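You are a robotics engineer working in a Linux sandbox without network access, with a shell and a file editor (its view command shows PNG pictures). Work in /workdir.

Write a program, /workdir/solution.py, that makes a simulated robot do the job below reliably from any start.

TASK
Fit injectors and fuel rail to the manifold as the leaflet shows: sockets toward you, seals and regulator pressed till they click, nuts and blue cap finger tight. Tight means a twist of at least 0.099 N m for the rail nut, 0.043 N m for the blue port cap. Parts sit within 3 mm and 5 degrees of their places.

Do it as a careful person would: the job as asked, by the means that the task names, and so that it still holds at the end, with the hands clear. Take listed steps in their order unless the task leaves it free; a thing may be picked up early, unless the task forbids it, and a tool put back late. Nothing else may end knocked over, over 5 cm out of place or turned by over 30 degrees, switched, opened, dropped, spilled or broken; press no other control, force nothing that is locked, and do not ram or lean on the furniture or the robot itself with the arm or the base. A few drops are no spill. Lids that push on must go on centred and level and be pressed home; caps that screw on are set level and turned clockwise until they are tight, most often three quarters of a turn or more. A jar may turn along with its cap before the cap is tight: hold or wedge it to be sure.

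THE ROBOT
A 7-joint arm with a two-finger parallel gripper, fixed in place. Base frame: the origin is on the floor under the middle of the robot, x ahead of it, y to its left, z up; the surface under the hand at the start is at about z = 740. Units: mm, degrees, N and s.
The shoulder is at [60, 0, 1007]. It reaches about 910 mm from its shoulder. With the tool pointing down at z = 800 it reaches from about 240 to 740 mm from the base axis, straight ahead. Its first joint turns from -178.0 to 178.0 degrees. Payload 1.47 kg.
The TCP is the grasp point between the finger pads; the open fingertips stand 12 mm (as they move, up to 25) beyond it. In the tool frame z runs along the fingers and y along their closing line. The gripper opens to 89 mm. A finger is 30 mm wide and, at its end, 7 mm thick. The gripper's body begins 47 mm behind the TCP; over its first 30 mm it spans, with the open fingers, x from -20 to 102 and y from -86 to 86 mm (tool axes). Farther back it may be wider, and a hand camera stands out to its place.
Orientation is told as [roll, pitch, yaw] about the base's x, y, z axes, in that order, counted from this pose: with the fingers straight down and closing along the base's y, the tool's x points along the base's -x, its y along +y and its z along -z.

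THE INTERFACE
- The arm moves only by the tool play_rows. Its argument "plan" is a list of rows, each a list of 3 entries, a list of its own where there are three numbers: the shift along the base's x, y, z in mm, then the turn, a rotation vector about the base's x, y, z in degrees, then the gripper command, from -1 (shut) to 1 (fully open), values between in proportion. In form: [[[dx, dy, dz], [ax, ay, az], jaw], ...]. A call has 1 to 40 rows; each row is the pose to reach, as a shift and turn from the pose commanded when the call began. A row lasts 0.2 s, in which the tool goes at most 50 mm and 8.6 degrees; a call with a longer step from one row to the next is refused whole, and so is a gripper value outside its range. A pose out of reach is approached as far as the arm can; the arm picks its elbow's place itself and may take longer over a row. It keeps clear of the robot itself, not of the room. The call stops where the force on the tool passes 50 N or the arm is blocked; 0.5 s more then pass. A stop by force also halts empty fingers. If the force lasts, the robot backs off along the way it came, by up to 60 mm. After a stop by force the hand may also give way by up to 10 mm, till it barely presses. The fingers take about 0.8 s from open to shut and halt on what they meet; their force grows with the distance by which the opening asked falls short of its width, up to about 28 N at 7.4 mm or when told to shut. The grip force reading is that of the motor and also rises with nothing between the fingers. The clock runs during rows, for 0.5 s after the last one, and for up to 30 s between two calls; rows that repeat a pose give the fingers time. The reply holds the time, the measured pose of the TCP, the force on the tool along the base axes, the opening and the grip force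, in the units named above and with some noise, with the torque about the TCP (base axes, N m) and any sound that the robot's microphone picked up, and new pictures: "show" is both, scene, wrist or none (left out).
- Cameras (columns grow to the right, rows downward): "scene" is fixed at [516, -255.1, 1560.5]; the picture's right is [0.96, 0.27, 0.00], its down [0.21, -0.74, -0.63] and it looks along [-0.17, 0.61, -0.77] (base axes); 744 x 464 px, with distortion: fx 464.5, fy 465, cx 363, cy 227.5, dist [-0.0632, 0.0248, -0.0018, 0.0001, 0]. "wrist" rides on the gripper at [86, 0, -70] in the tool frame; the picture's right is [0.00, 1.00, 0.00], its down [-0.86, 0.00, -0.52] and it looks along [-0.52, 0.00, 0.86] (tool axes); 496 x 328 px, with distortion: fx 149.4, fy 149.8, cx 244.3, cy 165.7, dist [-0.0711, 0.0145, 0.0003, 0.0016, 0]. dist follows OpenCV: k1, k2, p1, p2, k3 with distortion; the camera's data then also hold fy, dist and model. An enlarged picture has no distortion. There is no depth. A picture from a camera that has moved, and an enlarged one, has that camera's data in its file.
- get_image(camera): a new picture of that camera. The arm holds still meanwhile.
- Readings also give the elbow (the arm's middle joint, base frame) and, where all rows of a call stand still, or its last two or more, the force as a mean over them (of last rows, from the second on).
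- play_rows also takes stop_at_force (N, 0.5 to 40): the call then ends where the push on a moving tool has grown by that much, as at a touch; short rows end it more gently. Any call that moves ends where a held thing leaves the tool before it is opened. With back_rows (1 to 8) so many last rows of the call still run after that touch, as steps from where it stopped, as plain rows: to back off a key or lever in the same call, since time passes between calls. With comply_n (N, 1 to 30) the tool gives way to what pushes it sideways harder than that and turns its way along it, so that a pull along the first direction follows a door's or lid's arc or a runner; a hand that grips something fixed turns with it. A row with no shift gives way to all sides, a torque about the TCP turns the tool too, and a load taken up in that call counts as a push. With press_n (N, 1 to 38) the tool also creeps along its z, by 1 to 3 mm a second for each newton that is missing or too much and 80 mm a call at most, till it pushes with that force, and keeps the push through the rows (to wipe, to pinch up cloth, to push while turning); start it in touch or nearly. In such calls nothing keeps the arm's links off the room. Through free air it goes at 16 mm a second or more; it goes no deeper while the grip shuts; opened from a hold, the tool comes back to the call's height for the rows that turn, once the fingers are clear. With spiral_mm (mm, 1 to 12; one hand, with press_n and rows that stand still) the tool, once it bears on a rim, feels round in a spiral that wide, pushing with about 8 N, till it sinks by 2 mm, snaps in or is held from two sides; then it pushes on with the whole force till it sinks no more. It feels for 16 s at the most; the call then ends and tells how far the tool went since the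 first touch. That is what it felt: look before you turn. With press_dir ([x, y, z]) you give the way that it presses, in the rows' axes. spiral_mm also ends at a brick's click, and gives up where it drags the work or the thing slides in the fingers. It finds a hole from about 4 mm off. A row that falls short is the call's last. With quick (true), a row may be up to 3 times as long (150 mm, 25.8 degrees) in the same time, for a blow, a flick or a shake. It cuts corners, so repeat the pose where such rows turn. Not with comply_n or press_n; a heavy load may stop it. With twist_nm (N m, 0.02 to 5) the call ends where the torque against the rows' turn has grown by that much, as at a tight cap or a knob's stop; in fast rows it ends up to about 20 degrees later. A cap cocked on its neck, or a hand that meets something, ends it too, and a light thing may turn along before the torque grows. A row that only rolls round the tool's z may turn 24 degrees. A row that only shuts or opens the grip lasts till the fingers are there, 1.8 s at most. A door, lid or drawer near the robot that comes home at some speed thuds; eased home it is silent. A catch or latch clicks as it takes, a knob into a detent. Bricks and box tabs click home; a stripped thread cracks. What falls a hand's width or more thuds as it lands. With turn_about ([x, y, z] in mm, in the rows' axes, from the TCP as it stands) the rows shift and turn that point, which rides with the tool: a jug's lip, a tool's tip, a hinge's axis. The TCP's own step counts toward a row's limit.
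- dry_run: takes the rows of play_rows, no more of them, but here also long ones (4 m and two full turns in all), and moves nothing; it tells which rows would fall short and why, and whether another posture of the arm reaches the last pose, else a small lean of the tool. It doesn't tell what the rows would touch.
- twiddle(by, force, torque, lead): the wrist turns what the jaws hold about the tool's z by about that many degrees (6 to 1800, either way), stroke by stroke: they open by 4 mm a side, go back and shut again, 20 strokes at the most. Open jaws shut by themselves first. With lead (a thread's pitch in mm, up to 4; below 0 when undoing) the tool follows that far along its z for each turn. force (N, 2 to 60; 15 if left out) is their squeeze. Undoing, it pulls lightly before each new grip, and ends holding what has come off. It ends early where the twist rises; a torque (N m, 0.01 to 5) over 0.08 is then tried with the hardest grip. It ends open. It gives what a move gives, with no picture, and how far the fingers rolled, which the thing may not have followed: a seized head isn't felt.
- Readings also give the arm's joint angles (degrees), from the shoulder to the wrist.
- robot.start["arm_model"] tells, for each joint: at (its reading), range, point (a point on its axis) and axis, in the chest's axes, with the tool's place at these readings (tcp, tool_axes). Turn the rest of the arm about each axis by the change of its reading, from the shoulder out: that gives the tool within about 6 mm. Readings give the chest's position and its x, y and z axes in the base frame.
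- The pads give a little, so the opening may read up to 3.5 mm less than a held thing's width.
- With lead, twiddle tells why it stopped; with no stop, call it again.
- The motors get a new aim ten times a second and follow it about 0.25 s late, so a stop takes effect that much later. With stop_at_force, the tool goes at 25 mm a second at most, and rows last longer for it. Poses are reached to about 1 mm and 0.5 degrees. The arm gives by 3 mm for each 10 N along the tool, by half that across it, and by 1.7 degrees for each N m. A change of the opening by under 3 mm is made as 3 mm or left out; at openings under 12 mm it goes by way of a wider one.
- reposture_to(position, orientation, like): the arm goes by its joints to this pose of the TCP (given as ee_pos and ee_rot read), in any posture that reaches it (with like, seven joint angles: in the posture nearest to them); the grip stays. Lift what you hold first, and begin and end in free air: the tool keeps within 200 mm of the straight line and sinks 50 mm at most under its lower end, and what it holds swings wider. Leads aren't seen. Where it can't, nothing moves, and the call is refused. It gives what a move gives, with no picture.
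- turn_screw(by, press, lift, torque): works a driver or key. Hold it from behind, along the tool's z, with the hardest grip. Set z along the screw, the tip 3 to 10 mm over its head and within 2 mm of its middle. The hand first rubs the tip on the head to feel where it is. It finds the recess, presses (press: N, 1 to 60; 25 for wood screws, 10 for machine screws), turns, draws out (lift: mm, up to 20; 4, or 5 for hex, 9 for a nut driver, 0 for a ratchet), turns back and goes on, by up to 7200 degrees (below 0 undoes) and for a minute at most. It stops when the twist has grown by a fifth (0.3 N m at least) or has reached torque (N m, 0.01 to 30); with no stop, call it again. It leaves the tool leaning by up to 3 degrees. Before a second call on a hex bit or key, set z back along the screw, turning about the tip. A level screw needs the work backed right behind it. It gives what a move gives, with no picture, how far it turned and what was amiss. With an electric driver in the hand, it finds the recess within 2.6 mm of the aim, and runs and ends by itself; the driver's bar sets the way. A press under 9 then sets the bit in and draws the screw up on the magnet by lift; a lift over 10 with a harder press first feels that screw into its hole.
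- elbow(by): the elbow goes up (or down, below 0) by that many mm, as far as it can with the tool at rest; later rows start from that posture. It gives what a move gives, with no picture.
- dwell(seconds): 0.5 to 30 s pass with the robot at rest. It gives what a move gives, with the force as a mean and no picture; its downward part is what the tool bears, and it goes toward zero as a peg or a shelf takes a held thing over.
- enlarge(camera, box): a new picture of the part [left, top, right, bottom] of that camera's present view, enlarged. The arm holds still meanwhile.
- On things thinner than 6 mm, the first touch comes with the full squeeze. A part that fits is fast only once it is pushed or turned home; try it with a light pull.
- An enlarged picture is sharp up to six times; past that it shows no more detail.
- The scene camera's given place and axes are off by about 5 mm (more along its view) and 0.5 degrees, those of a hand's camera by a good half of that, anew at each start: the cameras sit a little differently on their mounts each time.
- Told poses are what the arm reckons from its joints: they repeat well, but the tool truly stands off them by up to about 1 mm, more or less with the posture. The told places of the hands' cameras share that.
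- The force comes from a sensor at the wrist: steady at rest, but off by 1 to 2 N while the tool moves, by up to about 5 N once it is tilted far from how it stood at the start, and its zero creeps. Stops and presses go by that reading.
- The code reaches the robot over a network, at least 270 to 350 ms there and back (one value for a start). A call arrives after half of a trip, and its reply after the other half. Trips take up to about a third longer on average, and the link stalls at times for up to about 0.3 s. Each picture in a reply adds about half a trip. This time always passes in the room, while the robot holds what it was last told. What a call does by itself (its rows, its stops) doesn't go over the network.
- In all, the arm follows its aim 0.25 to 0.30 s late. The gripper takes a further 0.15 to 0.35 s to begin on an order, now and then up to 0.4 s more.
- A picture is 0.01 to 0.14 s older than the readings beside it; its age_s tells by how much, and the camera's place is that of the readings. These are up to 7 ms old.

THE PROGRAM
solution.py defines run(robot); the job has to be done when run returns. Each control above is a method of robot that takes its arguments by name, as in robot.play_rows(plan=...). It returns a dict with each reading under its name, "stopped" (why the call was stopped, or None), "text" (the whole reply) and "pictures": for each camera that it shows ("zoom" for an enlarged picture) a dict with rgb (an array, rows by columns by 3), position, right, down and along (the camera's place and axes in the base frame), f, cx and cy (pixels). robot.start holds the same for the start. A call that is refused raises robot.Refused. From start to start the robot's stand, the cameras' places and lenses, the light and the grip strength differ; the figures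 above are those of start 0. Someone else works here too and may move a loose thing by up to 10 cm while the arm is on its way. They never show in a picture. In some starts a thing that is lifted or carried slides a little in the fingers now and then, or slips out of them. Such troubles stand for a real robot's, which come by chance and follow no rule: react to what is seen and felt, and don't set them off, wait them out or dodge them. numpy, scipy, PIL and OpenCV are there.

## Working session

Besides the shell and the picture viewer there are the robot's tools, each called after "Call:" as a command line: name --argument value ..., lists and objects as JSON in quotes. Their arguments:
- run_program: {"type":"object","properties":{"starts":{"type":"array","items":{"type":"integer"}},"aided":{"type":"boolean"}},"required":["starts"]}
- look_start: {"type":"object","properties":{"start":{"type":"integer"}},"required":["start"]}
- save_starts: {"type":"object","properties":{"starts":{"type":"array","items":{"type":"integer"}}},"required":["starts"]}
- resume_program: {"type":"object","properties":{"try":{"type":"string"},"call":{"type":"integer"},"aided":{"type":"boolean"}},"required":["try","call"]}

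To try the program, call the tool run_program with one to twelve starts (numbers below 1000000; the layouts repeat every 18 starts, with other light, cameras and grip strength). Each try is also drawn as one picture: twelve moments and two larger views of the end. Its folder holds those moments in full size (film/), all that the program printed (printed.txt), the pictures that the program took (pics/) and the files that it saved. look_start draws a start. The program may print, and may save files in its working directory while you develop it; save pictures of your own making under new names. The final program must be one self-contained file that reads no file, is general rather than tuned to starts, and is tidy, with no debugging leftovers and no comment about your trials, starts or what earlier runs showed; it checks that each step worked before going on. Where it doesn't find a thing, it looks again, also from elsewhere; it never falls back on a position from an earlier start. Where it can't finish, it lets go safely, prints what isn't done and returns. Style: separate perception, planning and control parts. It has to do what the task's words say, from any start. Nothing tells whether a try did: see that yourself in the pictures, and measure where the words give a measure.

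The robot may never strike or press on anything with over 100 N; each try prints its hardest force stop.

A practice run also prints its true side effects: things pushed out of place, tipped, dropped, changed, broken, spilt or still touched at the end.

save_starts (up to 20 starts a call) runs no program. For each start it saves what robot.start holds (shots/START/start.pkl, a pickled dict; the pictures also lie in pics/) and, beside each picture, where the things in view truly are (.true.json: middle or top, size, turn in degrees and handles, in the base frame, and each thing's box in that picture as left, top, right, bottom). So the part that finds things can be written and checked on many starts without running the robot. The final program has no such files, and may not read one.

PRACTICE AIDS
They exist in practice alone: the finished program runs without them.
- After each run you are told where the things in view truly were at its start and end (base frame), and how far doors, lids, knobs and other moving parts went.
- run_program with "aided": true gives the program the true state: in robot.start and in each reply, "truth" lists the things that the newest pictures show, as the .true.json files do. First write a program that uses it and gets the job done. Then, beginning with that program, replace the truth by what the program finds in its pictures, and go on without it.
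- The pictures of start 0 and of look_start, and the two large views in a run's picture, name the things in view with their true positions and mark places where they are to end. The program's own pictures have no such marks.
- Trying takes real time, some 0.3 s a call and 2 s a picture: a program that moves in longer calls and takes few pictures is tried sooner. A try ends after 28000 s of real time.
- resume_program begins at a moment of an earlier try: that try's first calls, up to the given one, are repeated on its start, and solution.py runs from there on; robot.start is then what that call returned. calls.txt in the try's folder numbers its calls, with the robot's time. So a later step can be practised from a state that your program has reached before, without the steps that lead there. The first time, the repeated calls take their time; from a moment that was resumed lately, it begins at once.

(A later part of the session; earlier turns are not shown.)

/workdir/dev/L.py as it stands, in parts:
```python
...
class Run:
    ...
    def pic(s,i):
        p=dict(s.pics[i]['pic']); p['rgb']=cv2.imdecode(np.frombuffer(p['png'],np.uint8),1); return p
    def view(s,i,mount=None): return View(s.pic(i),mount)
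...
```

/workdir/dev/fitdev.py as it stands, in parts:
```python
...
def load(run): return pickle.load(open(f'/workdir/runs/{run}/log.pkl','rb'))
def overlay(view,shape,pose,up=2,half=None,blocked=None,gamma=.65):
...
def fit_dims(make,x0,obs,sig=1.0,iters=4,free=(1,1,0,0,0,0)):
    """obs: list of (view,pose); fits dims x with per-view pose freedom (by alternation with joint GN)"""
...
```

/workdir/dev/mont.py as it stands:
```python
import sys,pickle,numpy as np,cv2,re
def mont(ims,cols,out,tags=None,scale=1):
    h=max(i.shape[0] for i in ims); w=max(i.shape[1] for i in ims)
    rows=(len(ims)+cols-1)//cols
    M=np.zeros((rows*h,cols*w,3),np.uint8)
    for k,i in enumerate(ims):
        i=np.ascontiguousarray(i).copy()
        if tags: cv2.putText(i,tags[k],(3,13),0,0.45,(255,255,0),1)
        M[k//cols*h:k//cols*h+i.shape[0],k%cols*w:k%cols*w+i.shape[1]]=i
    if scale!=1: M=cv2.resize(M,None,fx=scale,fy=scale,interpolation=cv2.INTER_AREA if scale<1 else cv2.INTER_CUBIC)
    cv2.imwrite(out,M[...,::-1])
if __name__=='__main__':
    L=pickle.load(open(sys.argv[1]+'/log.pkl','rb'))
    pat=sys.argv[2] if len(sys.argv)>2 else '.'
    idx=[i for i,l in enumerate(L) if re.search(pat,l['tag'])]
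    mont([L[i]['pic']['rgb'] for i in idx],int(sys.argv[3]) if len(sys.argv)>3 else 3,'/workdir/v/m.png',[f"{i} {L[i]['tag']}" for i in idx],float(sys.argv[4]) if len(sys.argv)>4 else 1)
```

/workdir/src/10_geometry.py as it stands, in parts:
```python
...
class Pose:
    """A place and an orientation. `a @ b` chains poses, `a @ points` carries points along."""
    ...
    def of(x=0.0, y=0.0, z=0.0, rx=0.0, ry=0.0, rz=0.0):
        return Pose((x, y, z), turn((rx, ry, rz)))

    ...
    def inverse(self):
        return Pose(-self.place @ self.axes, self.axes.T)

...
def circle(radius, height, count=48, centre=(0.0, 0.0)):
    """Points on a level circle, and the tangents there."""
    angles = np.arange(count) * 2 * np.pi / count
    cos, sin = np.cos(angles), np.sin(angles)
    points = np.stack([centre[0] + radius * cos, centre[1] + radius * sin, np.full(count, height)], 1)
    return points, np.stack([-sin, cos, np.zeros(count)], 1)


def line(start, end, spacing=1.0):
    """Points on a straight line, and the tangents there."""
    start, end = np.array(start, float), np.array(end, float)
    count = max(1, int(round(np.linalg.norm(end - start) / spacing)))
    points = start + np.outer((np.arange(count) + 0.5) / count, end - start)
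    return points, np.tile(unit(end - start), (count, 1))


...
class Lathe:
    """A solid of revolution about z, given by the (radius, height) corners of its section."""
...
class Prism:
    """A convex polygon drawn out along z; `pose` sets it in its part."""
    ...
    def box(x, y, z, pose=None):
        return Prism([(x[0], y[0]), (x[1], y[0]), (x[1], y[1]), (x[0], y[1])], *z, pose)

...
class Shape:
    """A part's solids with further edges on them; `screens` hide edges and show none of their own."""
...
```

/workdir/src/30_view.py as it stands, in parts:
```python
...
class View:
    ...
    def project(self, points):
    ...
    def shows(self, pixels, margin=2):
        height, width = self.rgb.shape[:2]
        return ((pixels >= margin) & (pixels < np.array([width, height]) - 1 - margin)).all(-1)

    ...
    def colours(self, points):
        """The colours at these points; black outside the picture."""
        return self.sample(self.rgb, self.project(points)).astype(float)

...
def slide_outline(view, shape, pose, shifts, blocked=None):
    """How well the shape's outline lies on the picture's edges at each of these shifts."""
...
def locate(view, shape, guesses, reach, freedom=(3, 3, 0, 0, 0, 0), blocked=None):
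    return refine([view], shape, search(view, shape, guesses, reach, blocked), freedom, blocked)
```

```bash
cd /workdir; cat src/50_arm.py dev/x1.py dev/hook.py dev/L.py dev/fitdev.py
```

```text
# ======================================================================================
# Control
# ======================================================================================

class Mishap(Exception):
    """A step went otherwise than planned."""


class Arm:
    """Moves the tool to poses in the base frame, keeping track of the pose it was last told."""

    def __init__(self, robot):
        self.robot, self.reading = robot, robot.start
        self.offset = np.zeros(3)
        self.aim = self.told
        self.asked_opening = FULL_OPENING

    @property
    def told(self):
        axes = Rotation.from_euler("xyz", self.reading["ee_rot"], degrees=True).as_matrix()
        return Pose(self.reading["ee_pos"], axes @ TOOL_DOWN)

    @property
    def pose(self):
        """The tool's pose as the hand camera's data have it."""
        return self.told.shifted(self.offset)

    @property
    def goal(self):
        return self.aim.shifted(self.offset)

    @property
    def opening(self):
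        return self.reading["grip_width"]

    @property
    def force(self):
        return np.array(self.reading.get("mean force", self.reading["ft_force"]))

    def heard(self, sound):
        return any(text.startswith("heard") and sound in text for text in self.reading["text"].splitlines())

    def _path(self, goals, step):
        poses, start = [], self.aim
        for goal in goals:
            end = goal.shifted(-self.offset)
            shift, rotation = end.place - start.place, turn_between(start.axes, end.axes)
            turn_step = 20.0 if np.linalg.norm(np.cross(rotation, start.axes[:, 2])) + np.linalg.norm(shift) < 1 else 8.0
            count = int(np.ceil(max(np.linalg.norm(shift) / step, np.linalg.norm(rotation) / turn_step, 1)))
            poses += [Pose(start.place + share * shift, turn(share * rotation) @ start.axes)
                      for share in np.arange(1, count + 1) / count] + [end]
            start = end
        return poses

    def _play(self, poses, **options):
        """Plays the poses as rows, in as many calls as it takes. False where a call was stopped."""
        jaw = 2 * self.asked_opening / FULL_OPENING - 1
        while poses:
            rows = [[(pose.place - self.aim.place).tolist(), turn_between(self.aim.axes, pose.axes).tolist(), jaw]
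                    for pose in poses[:40]]
            rows = list(itertools.takewhile(lambda row: np.linalg.norm(row[1]) < 155, rows))
            self.reading = self.robot.play_rows(plan=rows, **options)
            if self.reading["stopped"]:
                self.aim = self.told
                return False
            self.aim, poses = poses[len(rows) - 1], poses[len(rows):]
        return True

    def move(self, *goals, step=40.0):
        """Goes through free air to each goal in turn, and comes to rest at the last."""
        for _ in range(2):
            poses = self._path(goals, step)
            if not self._play(poses + poses[-1:]):
                raise Mishap(f"a move was stopped: {self.reading['stopped']}")
            lag, twist = self.told.place - self.aim.place, turn_between(self.aim.axes, self.told.axes)
            if np.linalg.norm(lag) < 2.0 and np.linalg.norm(twist) < 0.8:
                self.aim = Pose(self.aim.place + 0.25 * lag, turn(0.25 * twist) @ self.aim.axes)
                return
            self.aim, goals = self.told, goals[-1:]
        if np.linalg.norm(lag) > 4.0:
            raise Mishap("the arm does not get to its goal")

    def swing_to(self, goal, joints):
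        """Goes to the goal by the joints, into the posture nearest to the given one."""
        angles = Rotation.from_matrix(goal.axes @ TOOL_DOWN).as_euler("xyz", degrees=True)
        try:
            self.reading = self.robot.reposture_to(position=goal.place.tolist(), orientation=angles.tolist(), like=joints)
        except self.robot.Refused:
            self.move(self.goal.at_height(max(self.goal.place[2], goal.place[2])))
        self.aim = self.told
        self.move(goal)

    def set_opening(self, opening):
        self.asked_opening = float(np.clip(opening, 0, FULL_OPENING))
        self._play([self.aim])


class Eyes:
    """Takes the pictures."""

    MOST_ZOOM = 6.0

    def __init__(self, arm):
        self.arm, self.robot = arm, arm.robot
        self.lens = arm.robot.start["pictures"]["wrist"]
        self.camera_in_tool = Pose(CAMERA_PLACE, arm.told.axes.T @ View(self.lens).told.axes)
        self.mount = Pose()

    def whole(self, camera):
        picture = self.robot.get_image(camera=camera)["pictures"][camera]
        return View(picture, self.mount if camera == "wrist" else None)

    def close_up(self, points, margin=0.0):
        """The hand camera's view, enlarged as far as it still shows the points with a margin round them."""
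        wide = View(self.lens)
        wide.camera = self.arm.pose @ self.camera_in_tool @ self.mount
        around = np.atleast_2d(points)[:, None] + margin * np.concatenate([np.eye(3), -np.eye(3)])
        size = np.array(wide.rgb.shape[1::-1], float)
        pixels = np.clip(wide.project(around.reshape(-1, 3)), 0, size)
        half = size / 2 * np.clip((np.ptp(pixels, axis=0) / size).max(), 1 / self.MOST_ZOOM, 0.95)
        middle = np.clip((pixels.min(0) + pixels.max(0)) / 2, half, size - half)
        box = np.concatenate([middle - half, middle + half]).tolist()
        view = View(self.robot.enlarge(camera="wrist", box=box)["pictures"]["zoom"], self.mount)
        self.arm.offset = view.told.place - self.arm.told @ CAMERA_PLACE
        return view
def tool_axes(heading, pitch=0.0, roll=0.0):
    return turn((0, 0, heading - 180)) @ TOOL_DOWN @ turn((roll, pitch, 0))
class Fitter:
    def __init__(self, robot):
        self.arm=Arm(robot); self.eyes=Eyes(self.arm); self.robot=robot
    def tool_at(self,x,y,z,heading,pitch=0,roll=0):
        return self.manifold@Pose((x,y,z),tool_axes(heading,pitch,roll))
    def find(self):
        self.manifold,score=find_kit(View(self.robot.start['pictures']['scene']))
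        g=self.tool_at(0,-70,280,90); az=float(np.degrees(np.arctan2(g.place[1],g.place[0]-60)))
        self.arm.swing_to(g,[az,0,0,100,0,80,wrapped(az-self.manifold.heading-90)])
        self.arm.set_opening(20)
        v=self.eyes.close_up(self.manifold@[(-126,0,62),(126,0,62)],55)
        s=find_seat_row(v,self.manifold); self.manifold=s.pose; return s
    def calib(self):
        seat=self.manifold@Pose.of(126,0,62); S=[]
        for d,h,p,r in ((220,90,0,0),(220,0,0,0),(220,180,0,0),(80,180,0,0),(80,90,0,0),(80,0,0,0),(145,0,0,0),(145,0,0,20),(145,0,0,-20),(145,0,22,0),(145,0,-15,0),(145,90,0,0),(145,180,0,0)):
            ax=seat.axes@tool_axes(h,p,r); self.arm.move(Pose(seat.place-d*ax[:,2],ax))
            v=self.eyes.close_up(seat.place,25); S.append(locate(v,SEAT,[seat],(8,8,0)))
        m,pose,res=calibrate_mount(S,SEAT); self.eyes.mount=m
        self.manifold=self.manifold.shifted(pose.place-seat.place)
        return m.place,turn_between(np.eye(3),m.axes),self.manifold.place,res,[s.support for s in S]
    def survey(self):
        for x in (230,0,-230):
            self.arm.move(self.tool_at(x,-70,250,90))
            self.eyes.close_up(self.manifold@[(x-170,-150,0),(x+170,-150,0),(x-170,130,0),(x+170,130,0)]); 
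            self.eyes.close_up(self.manifold@[(x-100,-100,0),(x+100,100,0)]); self.eyes.whole('wrist')
    def multi(self,c,z,pts,hs=(0,90,180)):
        for h in hs:
            self.arm.move(self.tool_at(c[0],c[1],z,h))
            for p,m in pts: self.eyes.close_up(self.manifold@p,m)
def run(robot):
    f=Fitter(robot); f.find(); f.calib(); f.survey()
    f.multi((-250,-49),200,[((-264,-49,45),30),((-207,-49,6),20)],(180,90,0))
    f.multi((-110,-50),200,[((-136,-90,40),20),((-84,26,150),20),((-84,-64,33),20)],(0,90,180))
    f.multi((110,-50),200,[((136,-90,40),20),((84,26,150),20),((84,-64,33),20)],(180,90,0))
    f.multi((235,0),200,[((206,0,6),20),((205,50,20),20),((258,-15,8),20),((262,75,30),30)],(0,90,180))
    f.arm.move(f.tool_at(0,-70,280,90)); f.eyes.whole('scene')


# ---------------------------------------------------------------- DEV HOOK
import pickle as _pk, time as _time, traceback as _tb, functools as _ft
np.set_printoptions(suppress=True,precision=2,linewidth=200)
_LOG=[]; _CTX=dict(call=0,t=0,stack=[])
def _pack(pic):
    pic['id']=sum(1 for l in _LOG if l['k']=='pic')
    d={k:v for k,v in pic.items() if k!='rgb'}; d['png']=cv2.imencode('.png',pic['rgb'])[1].tobytes()
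    _LOG.append(dict(k='pic',pic=d,call=_CTX['call'],stack=list(_CTX['stack']),reading=_CTX.get('reading')))
def _say(*a): print(f"[{_CTX['call']} {_CTX['t']:.0f}s]"+' '*len(_CTX['stack']),*a)
class _Spy:
    def __init__(s,robot):
        s._r=robot; s.Refused=robot.Refused; s.start=robot.start
        _LOG.append(dict(k='call',name='start',kw={},reply={k:v for k,v in robot.start.items() if k!='pictures'},call=0,stack=[]))
        for p in robot.start.get('pictures',{}).values(): _pack(p)
    def __getattr__(s,name):
        def call(**kw):
            r=getattr(s._r,name)(**kw); _CTX['call']+=1; _CTX['t']=r.get('time',_CTX['t'])
            rep={k:v for k,v in r.items() if k!='pictures'}
            if 'ee_pos' in r: _CTX['reading']={k:v for k,v in rep.items() if k not in('text','truth')}
            _LOG.append(dict(k='call',name=name,kw=kw,reply=rep,call=_CTX['call'],stack=list(_CTX['stack'])))
            for p in (r.get('pictures') or {}).values(): _pack(p)
            heard=[l for l in r['text'].split('\n') if l.startswith('heard')]
            if heard or (r.get('stopped') and 'as much as was asked' not in r['stopped']): _say('!!',name,heard,(r.get('stopped') or '')[:150])
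            return r
        return call
_vinit=View.__init__
def _v(self,picture,mount=None):
    _vinit(self,picture,mount); self.id=picture.get('id')
View.__init__=_v
def _name(shape):
    for k,v in globals().items():
        if v is shape: return k
        if getattr(v,'shape',None) is shape: return k+'.shape'
    return '?'
_refine=refine
def refine(views,shape,pose,*a,**kw):
    s=_refine(views,shape,pose,*a,**kw)
    _LOG.append(dict(k='fit',id=[v.id for v in views],cam=[(v.camera.place,v.camera.axes) for v in views],shape=_name(shape),pose=(s.pose.place,s.pose.axes),support=s.support,call=_CTX['call'],stack=list(_CTX['stack'])))
    return s
def _short(x):
    J=_CTX.get('job'); K=getattr(J,'manifold',None)
    if isinstance(x,Pose):
        p=K.inverse()@x if K is not None and np.linalg.norm(x.place)>400 else x
        return f"P{p.place}h{p.heading:.1f}l{min(p.lean,180-p.lean):.1f}"
    if isinstance(x,Sighting): return f"S({_short(x.pose)},{x.support:.2f},#{x.view.id})"
    if hasattr(x,'name'): return str(x.name)+(_short(x.pose) if hasattr(x,'pose') and isinstance(x.pose,Pose) else '')
    if isinstance(x,(list,tuple)): return '('+','.join(_short(y) for y in x[:16])+')'
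    if isinstance(x,(float,np.floating)): return f'{x:.2f}'
    if isinstance(x,(int,str,bool,type(None),np.bool_)): return str(x)
    if isinstance(x,np.ndarray) and x.size<7: return str(x)
    return type(x).__name__
def _trace(cls,quiet=()):
    for n,f in list(vars(cls).items()):
        if callable(f) and not isinstance(f,staticmethod) and not n.startswith('__') and n not in quiet:
            def wrap(n=n,f=f):
                def g(self,*a,**kw):
                    if cls.__name__=='Fitter': _CTX['job']=self
                    _CTX['stack'].append(n)
                    try: r=f(self,*a,**kw)
                    except Exception as e:
                        _CTX['stack'].pop(); _say(n,_short(a),'RAISED',type(e).__name__,str(e)[:100]); raise
                    _CTX['stack'].pop(); _say(n,_short(a),'->',_short(r)); return r
                return g
            setattr(cls,n,wrap())
_trace(Fitter,quiet=('tool_at','travel','obstacles'))
_run=run
def run(robot):
    t0=_time.time()
    try: _run(_Spy(robot))
    finally:
        print('real',round(_time.time()-t0),'s'); _pk.dump(_LOG,open('log.pkl','wb'))
import glob,sys,pickle,time
exec(''.join(open(f).read() for f in sorted(glob.glob('/workdir/src/*.py')))+open('/workdir/dev/fitdev.py').read())
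class Run:
    def __init__(s,name):
        s.name=name; s.log=pickle.load(open(f'/workdir/runs/{name}/log.pkl','rb'))
        s.pics=[l for l in s.log if l['k']=='pic']; s.calls=[l for l in s.log if l['k']=='call']; s.fits=[l for l in s.log if l['k']=='fit']
        t=[x for x in s.calls[0]['reply'].get('truth',[]) if 'red' in x['name']]
        if t: s.K=Pose.of(*t[0]['centre'][:2],754,0,0,t[0]['yaw'])@Pose.of(0,77.4,0)
    def pic(s,i):
        p=dict(s.pics[i]['pic']); p['rgb']=cv2.imdecode(np.frombuffer(p['png'],np.uint8),1); return p
    def view(s,i,mount=None): return View(s.pic(i),mount)
    def fitview(s,f,k=0):
        v=s.view(f['id'][k]); v.camera=Pose(*f['cam'][k]); return v
    def tool(s,i):
        r=s.pics[i]['reading']; return Pose(r['ee_pos'],Rotation.from_euler('xyz',r['ee_rot'],degrees=True).as_matrix()@TOOL_DOWN)
import sys,pickle; sys.path.insert(0,'/workdir/dev')
from mont import mont
import numpy as np
np.set_printoptions(suppress=True,precision=2,linewidth=200)
def load(run): return pickle.load(open(f'/workdir/runs/{run}/log.pkl','rb'))
def overlay(view,shape,pose,up=2,half=None,blocked=None,gamma=.65):
    im=cv2.resize(view.rgb,None,fx=up,fy=up,interpolation=cv2.INTER_CUBIC)
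    im=np.clip((im/255.)**gamma*280,0,255).astype(np.uint8)
    pts,px,n=projected_outline(view,shape,pose,blocked)
    if len(px):
        off,ok=nearest_edges(view,px,n,2.0)
        for u,o,k in zip(px,off,ok):
            c=tuple(int(round(x)) for x in (u+.5)*up-.5); cv2.rectangle(im,c,(c[0]+(up>1),c[1]+(up>1)),(0,255,0) if k and abs(o)<1 else (255,0,255),-1)
        if half:
            u=np.clip((((px.min(0)+px.max(0))/2+.5)*up).astype(int),0,im.shape[1::-1]); im=np.pad(im,((half,half),(half,half),(0,0))); im=im[u[1]:u[1]+2*half,u[0]:u[0]+2*half]
    elif half: im=im[:2*half,:2*half]
    return im
def fit_dims(make,x0,obs,sig=1.0,iters=4,free=(1,1,0,0,0,0)):
    """obs: list of (view,pose); fits dims x with per-view pose freedom (by alternation with joint GN)"""
    x=np.array(x0,float); poses=[p for v,p in obs]; free=np.array(free)>0; nf=free.sum()
    for it in range(iters):
        sh=make(*x); J=[];r=[]
        pert=[make(*(x+0.02*np.eye(len(x))[k])) for k in range(len(x))]
        for i,((v,_),p) in enumerate(zip(obs,poses)):
            eye=p.inverse()@v.camera.place
            pts,px,n=projected_outline(v,sh,p); ins=v.shows(px,4); pts,px,n=pts[ins],px[ins],n[ins]
            off,ok=nearest_edges(v,px,n,3 if it<2 else 2)
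            from scipy.spatial import cKDTree
            Jx=[]
            for s2 in pert:
                allp=joined(s2.edges+[c for so in s2.solids for c in so.curves(eye)])[0]
                d,j=cKDTree(allp).query(pts); dd=((v.project(p@allp[j])-px)*n).sum(1)/0.02; dd[d>0.1]=0; Jx.append(dd)
            Jp=np.zeros((len(pts),nf*len(obs)))
            for a,k in enumerate(np.where(free)[0]): Jp[:,nf*i+a]=((v.project(p@Pose.of(*0.01*np.eye(6)[k])@pts)-px)*n).sum(1)/0.01
            J.append(np.c_[np.array(Jx).T,Jp][ok]); r.append(off[ok])
        J=np.concatenate(J); r=np.concatenate(r); d=np.zeros(J.shape[1])
        for _ in range(8):
            w=1/(1+((r-J@d)/0.6)**2); d=np.linalg.solve(J.T@(J*w[:,None])+np.eye(len(d))*2/sig**2,J.T@(w*r))
        x=x+d[:len(x)]
        for i in range(len(obs)):
            e=np.zeros(6); e[free]=d[len(x)+nf*i:len(x)+nf*(i+1)]; poses[i]=poses[i]@Pose.of(*e)
    print('dims',x.round(2).tolist(),'res',np.median(abs(r)).round(2),len(r)); return x,poses
```

```bash
cd /workdir; cat dev/mont.py; cat > /tmp/a.py <<'E'
exec(open('/workdir/dev/L.py').read())
R=Run('013_start2')
for i,p in enumerate(R.pics): print(i,p['stack'],p['pic'].get('f'),end=' | ')
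ids=[i for i,p in enumerate(R.pics) if 'survey' in p['stack']]
mont([R.pic(i)['rgb'] for i in ids],3)
E
python /tmp/a.py
```

```text
import sys,pickle,numpy as np,cv2,re
def mont(ims,cols,out,tags=None,scale=1):
    h=max(i.shape[0] for i in ims); w=max(i.shape[1] for i in ims)
    rows=(len(ims)+cols-1)//cols
    M=np.zeros((rows*h,cols*w,3),np.uint8)
    for k,i in enumerate(ims):
        i=np.ascontiguousarray(i).copy()
        if tags: cv2.putText(i,tags[k],(3,13),0,0.45,(255,255,0),1)
        M[k//cols*h:k//cols*h+i.shape[0],k%cols*w:k%cols*w+i.shape[1]]=i
    if scale!=1: M=cv2.resize(M,None,fx=scale,fy=scale,interpolation=cv2.INTER_AREA if scale<1 else cv2.INTER_CUBIC)
    cv2.imwrite(out,M[...,::-1])
if __name__=='__main__':
    L=pickle.load(open(sys.argv[1]+'/log.pkl','rb'))
    pat=sys.argv[2] if len(sys.argv)>2 else '.'
    idx=[i for i,l in enumerate(L) if re.search(pat,l['tag'])]
    mont([L[i]['pic']['rgb'] for i in idx],int(sys.argv[3]) if len(sys.argv)>3 else 3,'/workdir/v/m.png',[f"{i} {L[i]['tag']}" for i in idx],float(sys.argv[4]) if len(sys.argv)>4 else 1)
0 [] 591.6 | 1 [] 149.4 | 2 ['find'] 341.2 | 3 ['calib'] 865.2 | 4 ['calib'] 865.2 | 5 ['calib'] 865.2 | 6 ['calib'] 879.3 | 7 ['calib'] 880.7 | 8 ['calib'] 882.1 | 9 ['calib'] 875.0 | 10 ['calib'] 873.6 | 11 ['calib'] 876.4 | 12 ['calib'] 875.0 | 13 ['calib'] 875.0 | 14 ['calib'] 873.6 | 15 ['calib'] 875.0 | 16 ['survey'] 272.1 | 17 ['survey'] 424.8 | 18 ['survey'] 149.4 | 19 ['survey'] 272.1 | 20 ['survey'] 426.1 | 21 ['survey'] 149.4 | 22 ['survey'] 272.4 | 23 ['survey'] 422.2 | 24 ['survey'] 149.4 | 25 ['multi'] 868.0 | 26 ['multi'] 877.9 | 27 ['multi'] 870.8 | 28 ['multi'] 866.6 | 29 ['multi'] 877.9 | 30 ['multi'] 847.6 | 31 ['multi'] 876.4 | 32 ['multi'] 819.2 | 33 ['multi'] 861.1 | 34 ['multi']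 873.6 | 35 ['multi'] 814.3 | 36 ['multi'] 873.6 | 37 ['multi'] 847.6 | 38 ['multi'] 842.2 | 39 ['multi'] 875.0 | 40 ['multi'] 870.8 | 41 ['multi'] 836.6 | 42 ['multi'] 858.3 | 43 ['multi'] 877.9 | 44 ['multi'] 811.9 | 45 ['multi'] 870.8 | 46 ['multi'] 857.0 | 47 ['multi'] 830.7 | 48 ['multi'] 880.7 | 49 ['multi'] 877.9 | 50 ['multi'] 869.4 | 51 ['multi'] 859.7 | 52 ['multi'] 831.9 | 53 ['multi'] 862.4 | 54 ['multi'] 834.5 | 55 ['multi'] 873.6 | 56 ['multi'] 821.7 | 57 ['multi'] 857.0 | 58 ['multi'] 850.2 | 59 ['multi'] 873.6 | 60 ['multi'] 868.0 | 61 [] 591.6 | Traceback (most recent call last):
  File "/tmp/a.py", line 5, in <module>
    mont([R.pic(i)['rgb'] for i in ids],3)
    ~~~~^^^^^^^^^^^^^^^^^^^^^^^^^^^^^^^^^^
TypeError: mont() missing 1 required positional argument: 'out'
```

View /workdir/start0/pics/000_scene.png

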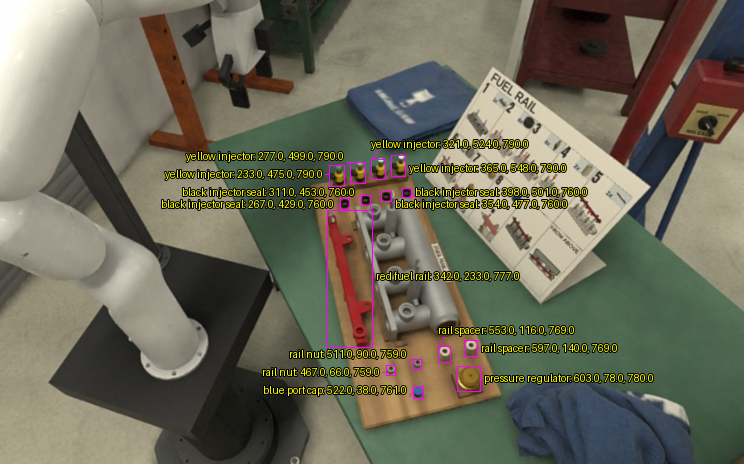

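```bash
cd /workdir; sed -i 's/def mont(ims,cols,out,tags=None,scale=1):/def mont(ims,cols,out="\/workdir\/v\/m.png",tags=None,scale=1):/' dev/mont.py; cat > /tmp/a.py <<'E'
exec(open('/workdir/dev/L.py').read())
R=Run('013_start2')
ids=[i for i,p in enumerate(R.pics) if 'survey' in p['stack']]
mont([R.pic(i)['rgb'] for i in ids],3)
print(R.calls[0]['reply']['truth'][:3])
print([ (t['name'],np.round(R.K.inverse()@t['centre'],1).tolist()) for t in R.calls[0]['reply']['truth'] if 'centre' in t])
E
python /tmp/a.py; ls runs; cat runs/013_start2/calls.txt | head -20; ls runs/013_start2
```

```text
[{'name': 'yellow injector', 'centre': [333.0, 475.0, 790.0], 'size': [21.0, 34.0, 68.0], 'yaw': -61.0, 'tilt': 0, 'foot_top_z': [756.0, 824.0]}, {'name': 'yellow injector', 'centre': [377.0, 499.0, 790.0], 'size': [21.0, 34.0, 68.0], 'yaw': -61.0, 'tilt': 0, 'foot_top_z': [756.0, 824.0]}, {'name': 'yellow injector', 'centre': [421.0, 524.0, 790.0], 'size': [21.0, 34.0, 68.0], 'yaw': -61.0, 'tilt': 0, 'foot_top_z': [756.0, 824.0]}]
[('yellow injector', [-264.5, -55.4, 36.0]), ('yellow injector', [-264.2, -5.3, 36.0]), ('yellow injector', [-264.7, 45.3, 36.0]), ('yellow injector', [-264.4, 95.4, 36.0]), ('rail spacer', [204.6, 50.4, 15.0]), ('rail spacer', [205.0, 100.5, 15.0]), ('red fuel rail', [0.0, -77.4, 23.0]), ('black injector seal', [-207.8, -48.0, 6.0]), ('black injector seal', [-207.4, 2.1, 6.0]), ('black injector seal', [-207.6, 51.4, 6.0]), ('black injector seal', [-207.2, 101.5, 6.0]), ('rail nut', [206.7, -49.0, 5.0]), ('rail nut', [207.0, 1.1, 5.0]), ('pressure regulator', [262.1, 75.7, 26.0]), ('blue port cap', [257.8, -14.5, 7.0]), ('inlet manifold', [-0.3, 31.4, 76.0])]
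002_start0
003_start2
004_start0
005_start0
006_start0
007_start0
008_start0
009_start0
010_start0
011_start0
012_start0
013_start0
013_start1
013_start10
013_start13
013_start15
013_start16
013_start2
013_start3
013_start5
013_start6
013_start7
013_start8
1 5.9 s reposture_to
2 7.3 s play_rows
3 9.4 s play_rows
4 9.7 s enlarge
5 13.6 s play_rows
6 13.9 s enlarge
7 16.4 s play_rows
8 16.7 s enlarge
9 19.1 s play_rows
10 20.8 s play_rows
11 21.1 s enlarge
12 23.4 s play_rows
13 23.7 s enlarge
14 26.2 s play_rows
15 26.5 s enlarge
16 29.1 s play_rows
17 29.4 s enlarge
18 31.3 s play_rows
19 31.6 s enlarge
20 33.7 s play_rows
calls.txt
film
film.png
log.pkl
pics
printed.txt
solution.py
```

View /workdir/v/m.png

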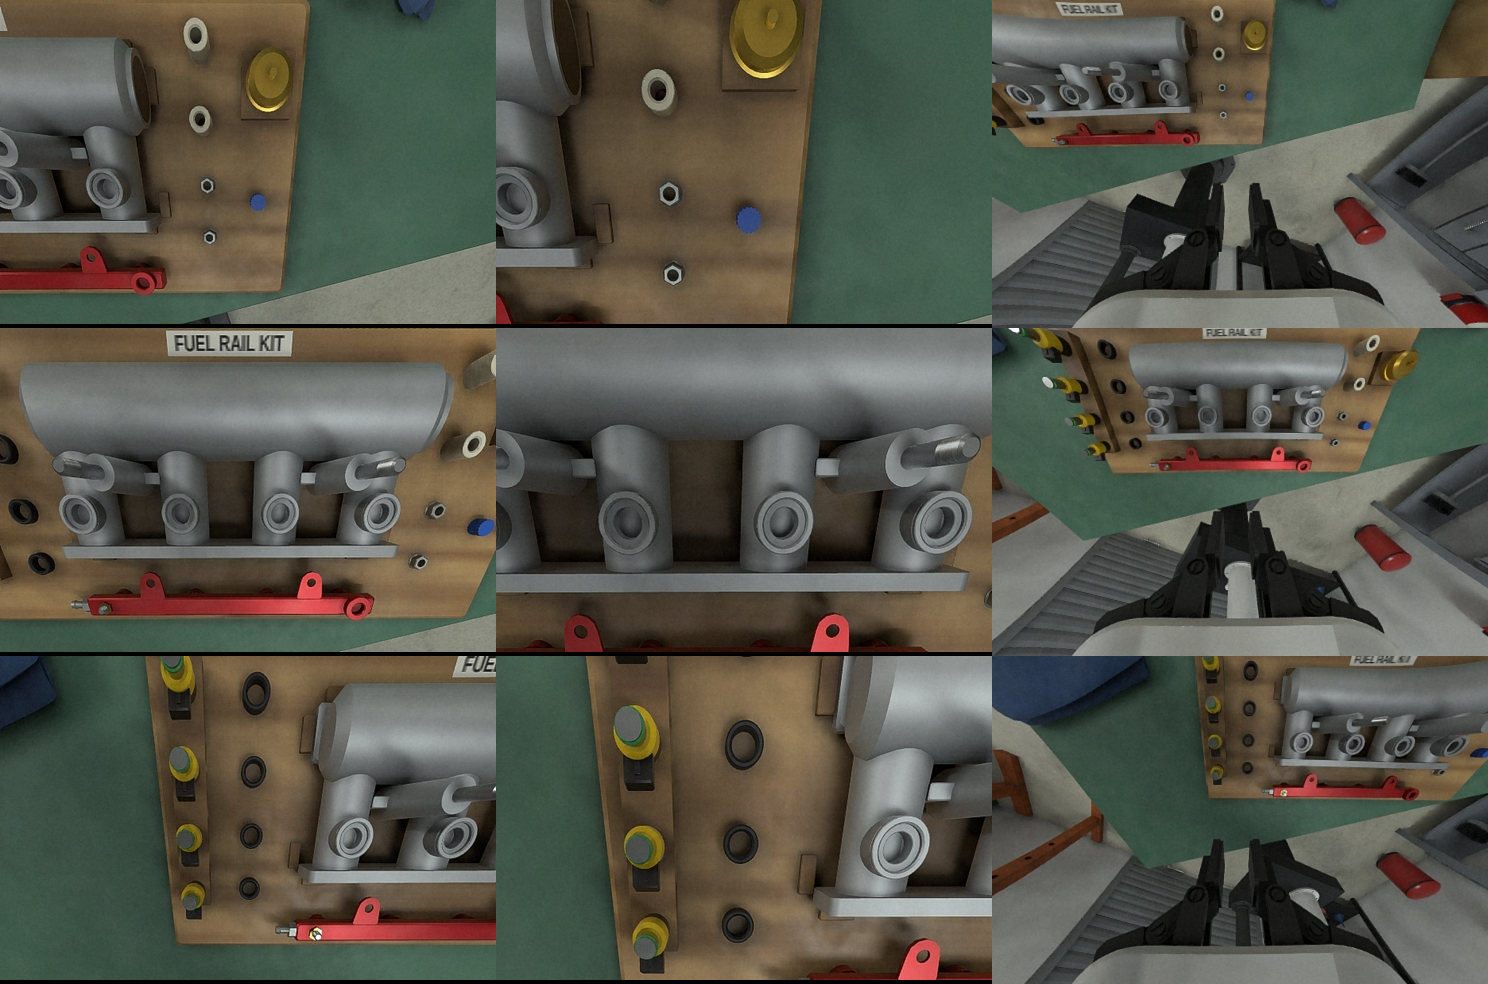

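```bash
cd /workdir; cat > /tmp/a.py <<'E'
exec(open('/workdir/dev/L.py').read())
ims=[]
for s in (2,5):
    R=Run(f'013_start{s}')
    ims+=[np.clip((R.pic(i)['rgb']/255.)**.55*290,0,255).astype(np.uint8) for i in (25,27,29)]
mont(ims,3)
E
python /tmp/a.py
```

```text
(no output)
```

View /workdir/v/m.png

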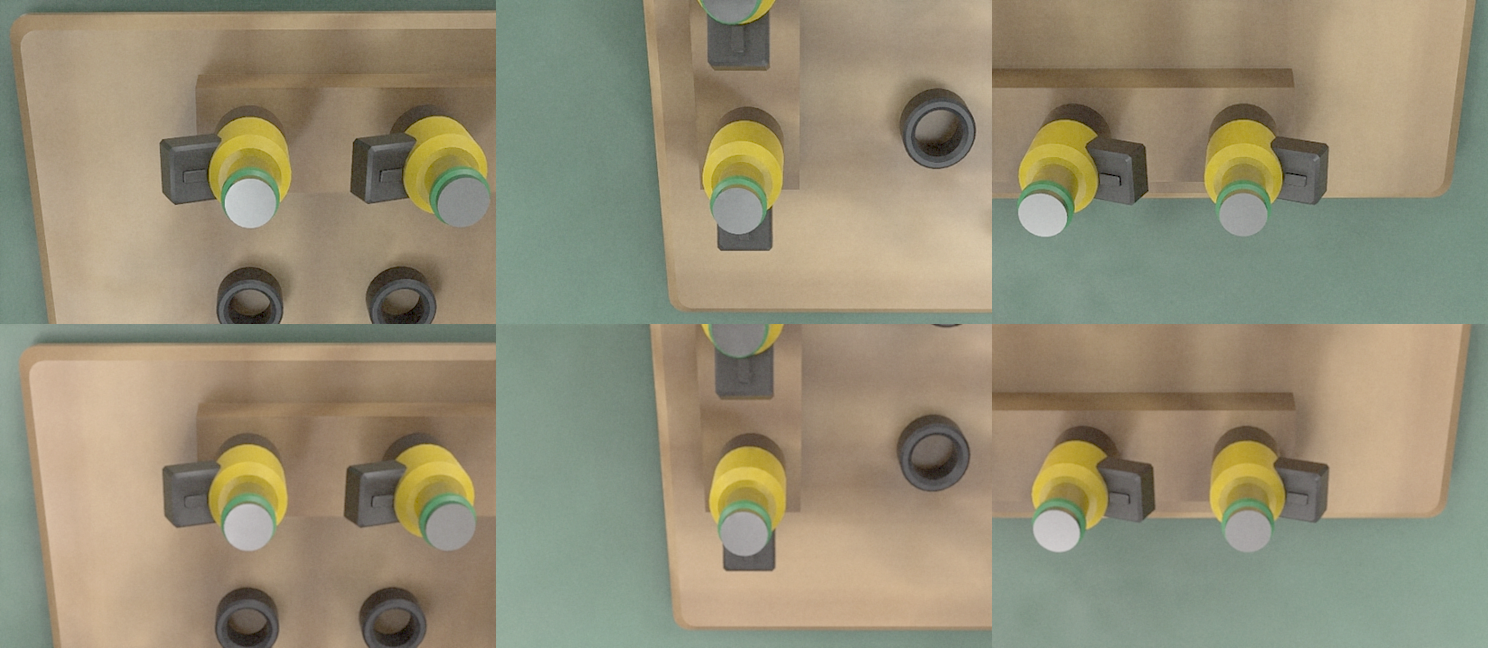

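```bash
cd /workdir; cat > /tmp/a.py <<'E'
exec(open('/workdir/dev/L.py').read())
BODY=Lathe((0,16),(10,16),(10,29.5),(10.5,29.501),(10.5,46.8),(8,50),(6,50.001),(6,60.5),(7.2,61.5),(7.2,63),(6,64),(6,68),(0,68))
INJ=Shape(BODY)
obs=[]
for s in (2,5,7,10):
    R=Run(f'013_start{s}'); m=np.load(f'/workdir/dev/m_{s}.npy'); M=Pose.of(*m[:6])
    for i in (25,27,29):
        v=R.view(i,M)
        for y in (-49,1):
            g=R.K@Pose.of(-264.4,y,2.3)
            S=locate(v,INJ,[g],(5,5,0))
            if S.support>0.5: obs.append((v,S.pose))
print(len(obs))
def make(w,y0,z0,a,t):
    return Shape(Prism.box((-w,w),(0,22),(-t,t),Pose.of(0,y0,z0,rx=-a)),screens=[BODY])
best=None
for a in (20,30,40):
  for z0 in (40,44,48,52):
    for t in (5,6.5):
        y0=-23.5+t*np.sin(np.radians(a))
        sh=make(7.5,y0,z0,a,t)
        sc=np.mean([slide_outline(v,sh,p,np.zeros((1,3)))[0] for v,p in obs])
        if best is None or sc>best[0]: best=(sc,(7.5,y0,z0,a,t))
print(best)
x,poses=fit_dims(make,best[1],obs,sig=2,iters=6,free=(0,0,0,0,0,1))
sh=make(*x); full=Shape(BODY,sh.solids[0])
mont([overlay(v,full,p,half=150) for (v,_),p in list(zip(obs,poses))[:10]],5)
E
python /tmp/a.py
```

```text
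20
(np.float32(0.5032273), (7.5, np.float64(-21.0), 44, 30, 5))
dims [7.46, -21.11, 45.43, 27.74, 4.02] res 0.41 1312
```

View /workdir/v/m.png

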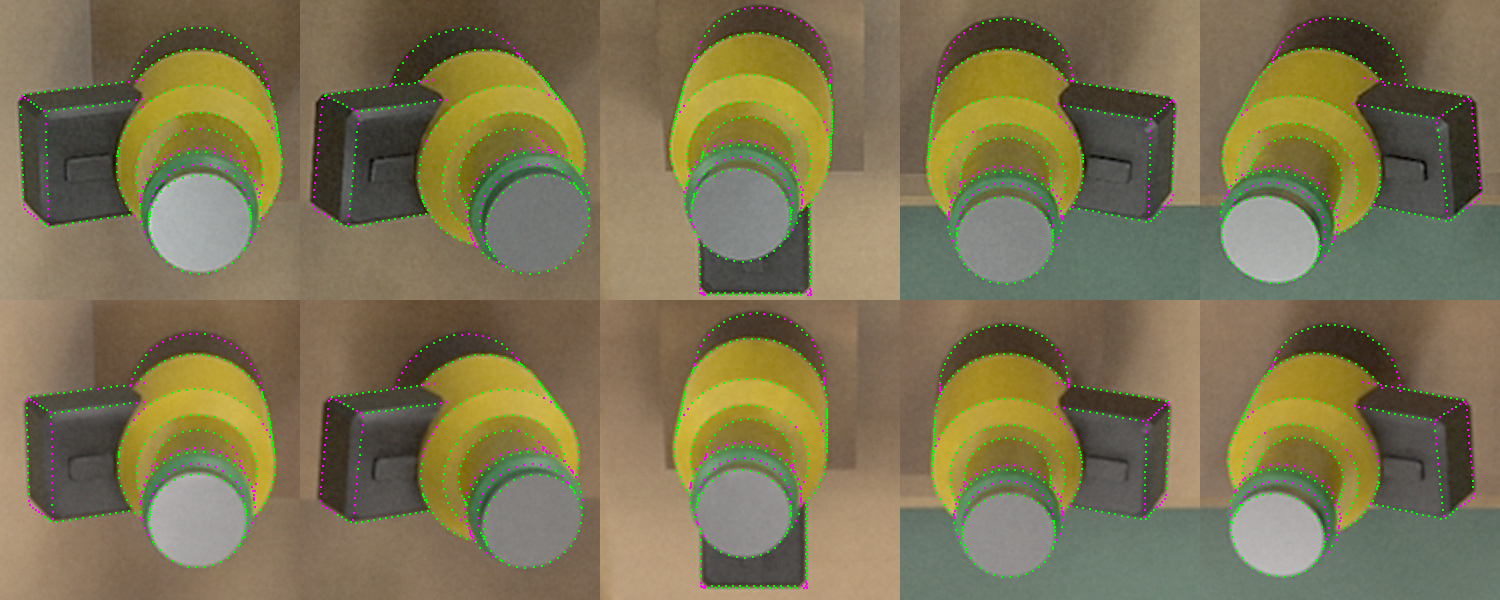

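```bash
cd /workdir; cat > /tmp/a.py <<'E'
exec(open('/workdir/dev/L.py').read())
import os
P={'yellow':[Pose.of(-264.4,y,2.3)@circle(9.3,48.4,24)[0] for y in (-49,1,51)],
'seal':[Pose.of(-207.4,y,0)@circle(9.3,12,24)[0] for y in (-48.5,1.5,51.5)],
'cream':[Pose.of(204.8,y,0)@circle(7.2,30,24)[0] for y in (50.4,100.4)],
'nut':[Pose.of(206.8,y,0)@circle(5.2,11,24)[0] for y in (-49,1)],
'blue':[Pose.of(257.8,-14.5,0)@circle(4,15,24)[0]],
'gold':[Pose.of(262,75.5,0)@circle(9,38,24)[0],Pose.of(262,75.5,0)@circle(15,36,24)[0]],
'red':[line((-100,-90.7,31),(100,-90.7,31),8)[0]],
'wood':[line((-235,-100,0),(-235,100,0),8)[0],line((230,-100,0),(230,20,0),8)[0]],
'green':[line((-330,-100,-14),(-330,100,-14),8)[0],line((330,-100,-14),(330,50,-14),8)[0]],
'grey':[line((-100,70,62),(100,70,62),8)[0]]}
for name in P:
    print(name)
    out=[]
    for s in (0,1,2,3,5,6,7,8,10,13,15,16):
        R=Run(f'013_start{s}')
        C=[]
        for i,p in enumerate(R.pics):
            if 'survey' in p['stack'] and p['pic']['f']>200:
                f=f'/workdir/dev/m_{s}.npy'
                if not os.path.exists(f): continue
                v=R.view(i,Pose.of(*np.load(f)[:6]))
                for pts in P[name]:
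                    w=R.K@pts
                    if v.shows(v.project(w)).all() and np.hypot(*(w.mean(0)-v.camera.place)[:2])<150: C.append(v.colours(w))
        if C:
            C=np.concatenate(C); l=np.log(C+8); t=l[:,:2]-l[:,1:]
            print('  ',s,np.median(C,0),np.percentile(t,[10,50,90],axis=0).T.ravel())
E
python /tmp/a.py
```

```text
yellow
   2 [92. 87. 29.] [-0.05  0.14  0.19  0.09  0.78  1.41]
   5 [110.   93.5  28. ] [0.   0.2  0.23 0.08 0.98 1.39]
   7 [123.5 108.   33. ] [0.   0.18 0.21 0.06 0.93 1.4 ]
   10 [114.   97.5  27. ] [-0.03  0.15  0.18  0.03  1.12  1.49]
seal
   2 [35. 32. 29.] [-0.02  0.07  0.14  0.    0.11  0.22]
   5 [39. 34. 31.] [0.04 0.09 0.16 0.   0.05 0.14]
   7 [50. 45. 41.] [0.04 0.09 0.16 0.02 0.09 0.18]
   10 [41. 41. 41.] [-0.02  0.    0.04 -0.03  0.    0.02]
cream
   2 [142. 140. 122.] [0.   0.01 0.05 0.12 0.13 0.16]
   5 [177.  165.5 146. ] [0.05 0.06 0.07 0.11 0.12 0.13]
   7 [181.5 173.  152. ] [0.04 0.05 0.06 0.12 0.13 0.14]
   10 [141.  138.  123.5] [0.01 0.02 0.03 0.1  0.1  0.12]
nut
   2 [121.  122.5 113.5] [-0.04 -0.02  0.03  0.03  0.05  0.13]
   5 [143.5 140.  135. ] [0.01 0.02 0.04 0.03 0.04 0.07]
   7 [157. 155. 148.] [-0.01  0.01  0.05  0.04  0.05  0.09]
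   10 [138. 140. 137.] [-0.03 -0.02 -0.01  0.01  0.01  0.03]
blue
   2 [ 51.5  74.  128. ] [-0.35 -0.33 -0.3  -0.51 -0.5  -0.48]
   5 [ 59.  78. 136.] [-0.29 -0.27 -0.25 -0.52 -0.52 -0.5 ]
   7 [ 68.5  91.5 152. ] [-0.28 -0.26 -0.2  -0.49 -0.47 -0.46]
   10 [ 49.  70. 123.] [-0.33 -0.31 -0.29 -0.54 -0.52 -0.5 ]
gold
   2 [108.5  90.   33.5] [0.16 0.18 0.19 0.82 0.86 0.92]
   5 [125.  97.  36.] [0.2  0.24 0.25 0.8  0.86 0.9 ]
   7 [137.5 109.5  40. ] [0.19 0.22 0.24 0.82 0.87 0.92]
   10 [102.  82.  31.] [0.14 0.19 0.21 0.77 0.83 0.87]
red
   2 [152.  47.  51.] [ 0.89  1.03  1.15 -0.05 -0.02  0.  ]
   5 [191.  58.  60.] [ 0.95  1.08  1.17 -0.05 -0.03 -0.02]
   7 [192.  62.  64.] [ 0.85  1.05  1.19 -0.04 -0.02  0.01]
   10 [150.  47.  51.] [ 0.92  1.04  1.15 -0.08 -0.06 -0.04]
wood
   2 [96.5 79.5 58.5] [0.16 0.18 0.19 0.24 0.29 0.31]
   5 [103.  78.  56.] [0.22 0.24 0.26 0.25 0.29 0.32]
   7 [129.5 102.   73.5] [0.2  0.22 0.25 0.26 0.3  0.33]
   10 [100.  83.  63.] [0.17 0.19 0.21 0.21 0.25 0.28]
green
   2 [57.  78.  65.5] [-0.31 -0.29 -0.27  0.15  0.17  0.19]
   5 [65.  84.5 70. ] [-0.25 -0.23 -0.21  0.15  0.16  0.18]
   7 [74.5 98.5 81. ] [-0.27 -0.24 -0.22  0.15  0.17  0.18]
   10 [54.5 74.5 64. ] [-0.3  -0.28 -0.25  0.11  0.13  0.15]
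grey
   2 [125. 128. 129.] [-0.04 -0.04 -0.03  0.    0.01  0.02]
   5 [144.  140.5 139. ] [0.02 0.02 0.03 0.   0.01 0.02]
   7 [150. 148. 146.] [0.   0.01 0.01 0.01 0.02 0.03]
   10 [111. 114. 116.] [-0.03 -0.02 -0.01 -0.03 -0.02 -0.01]
```

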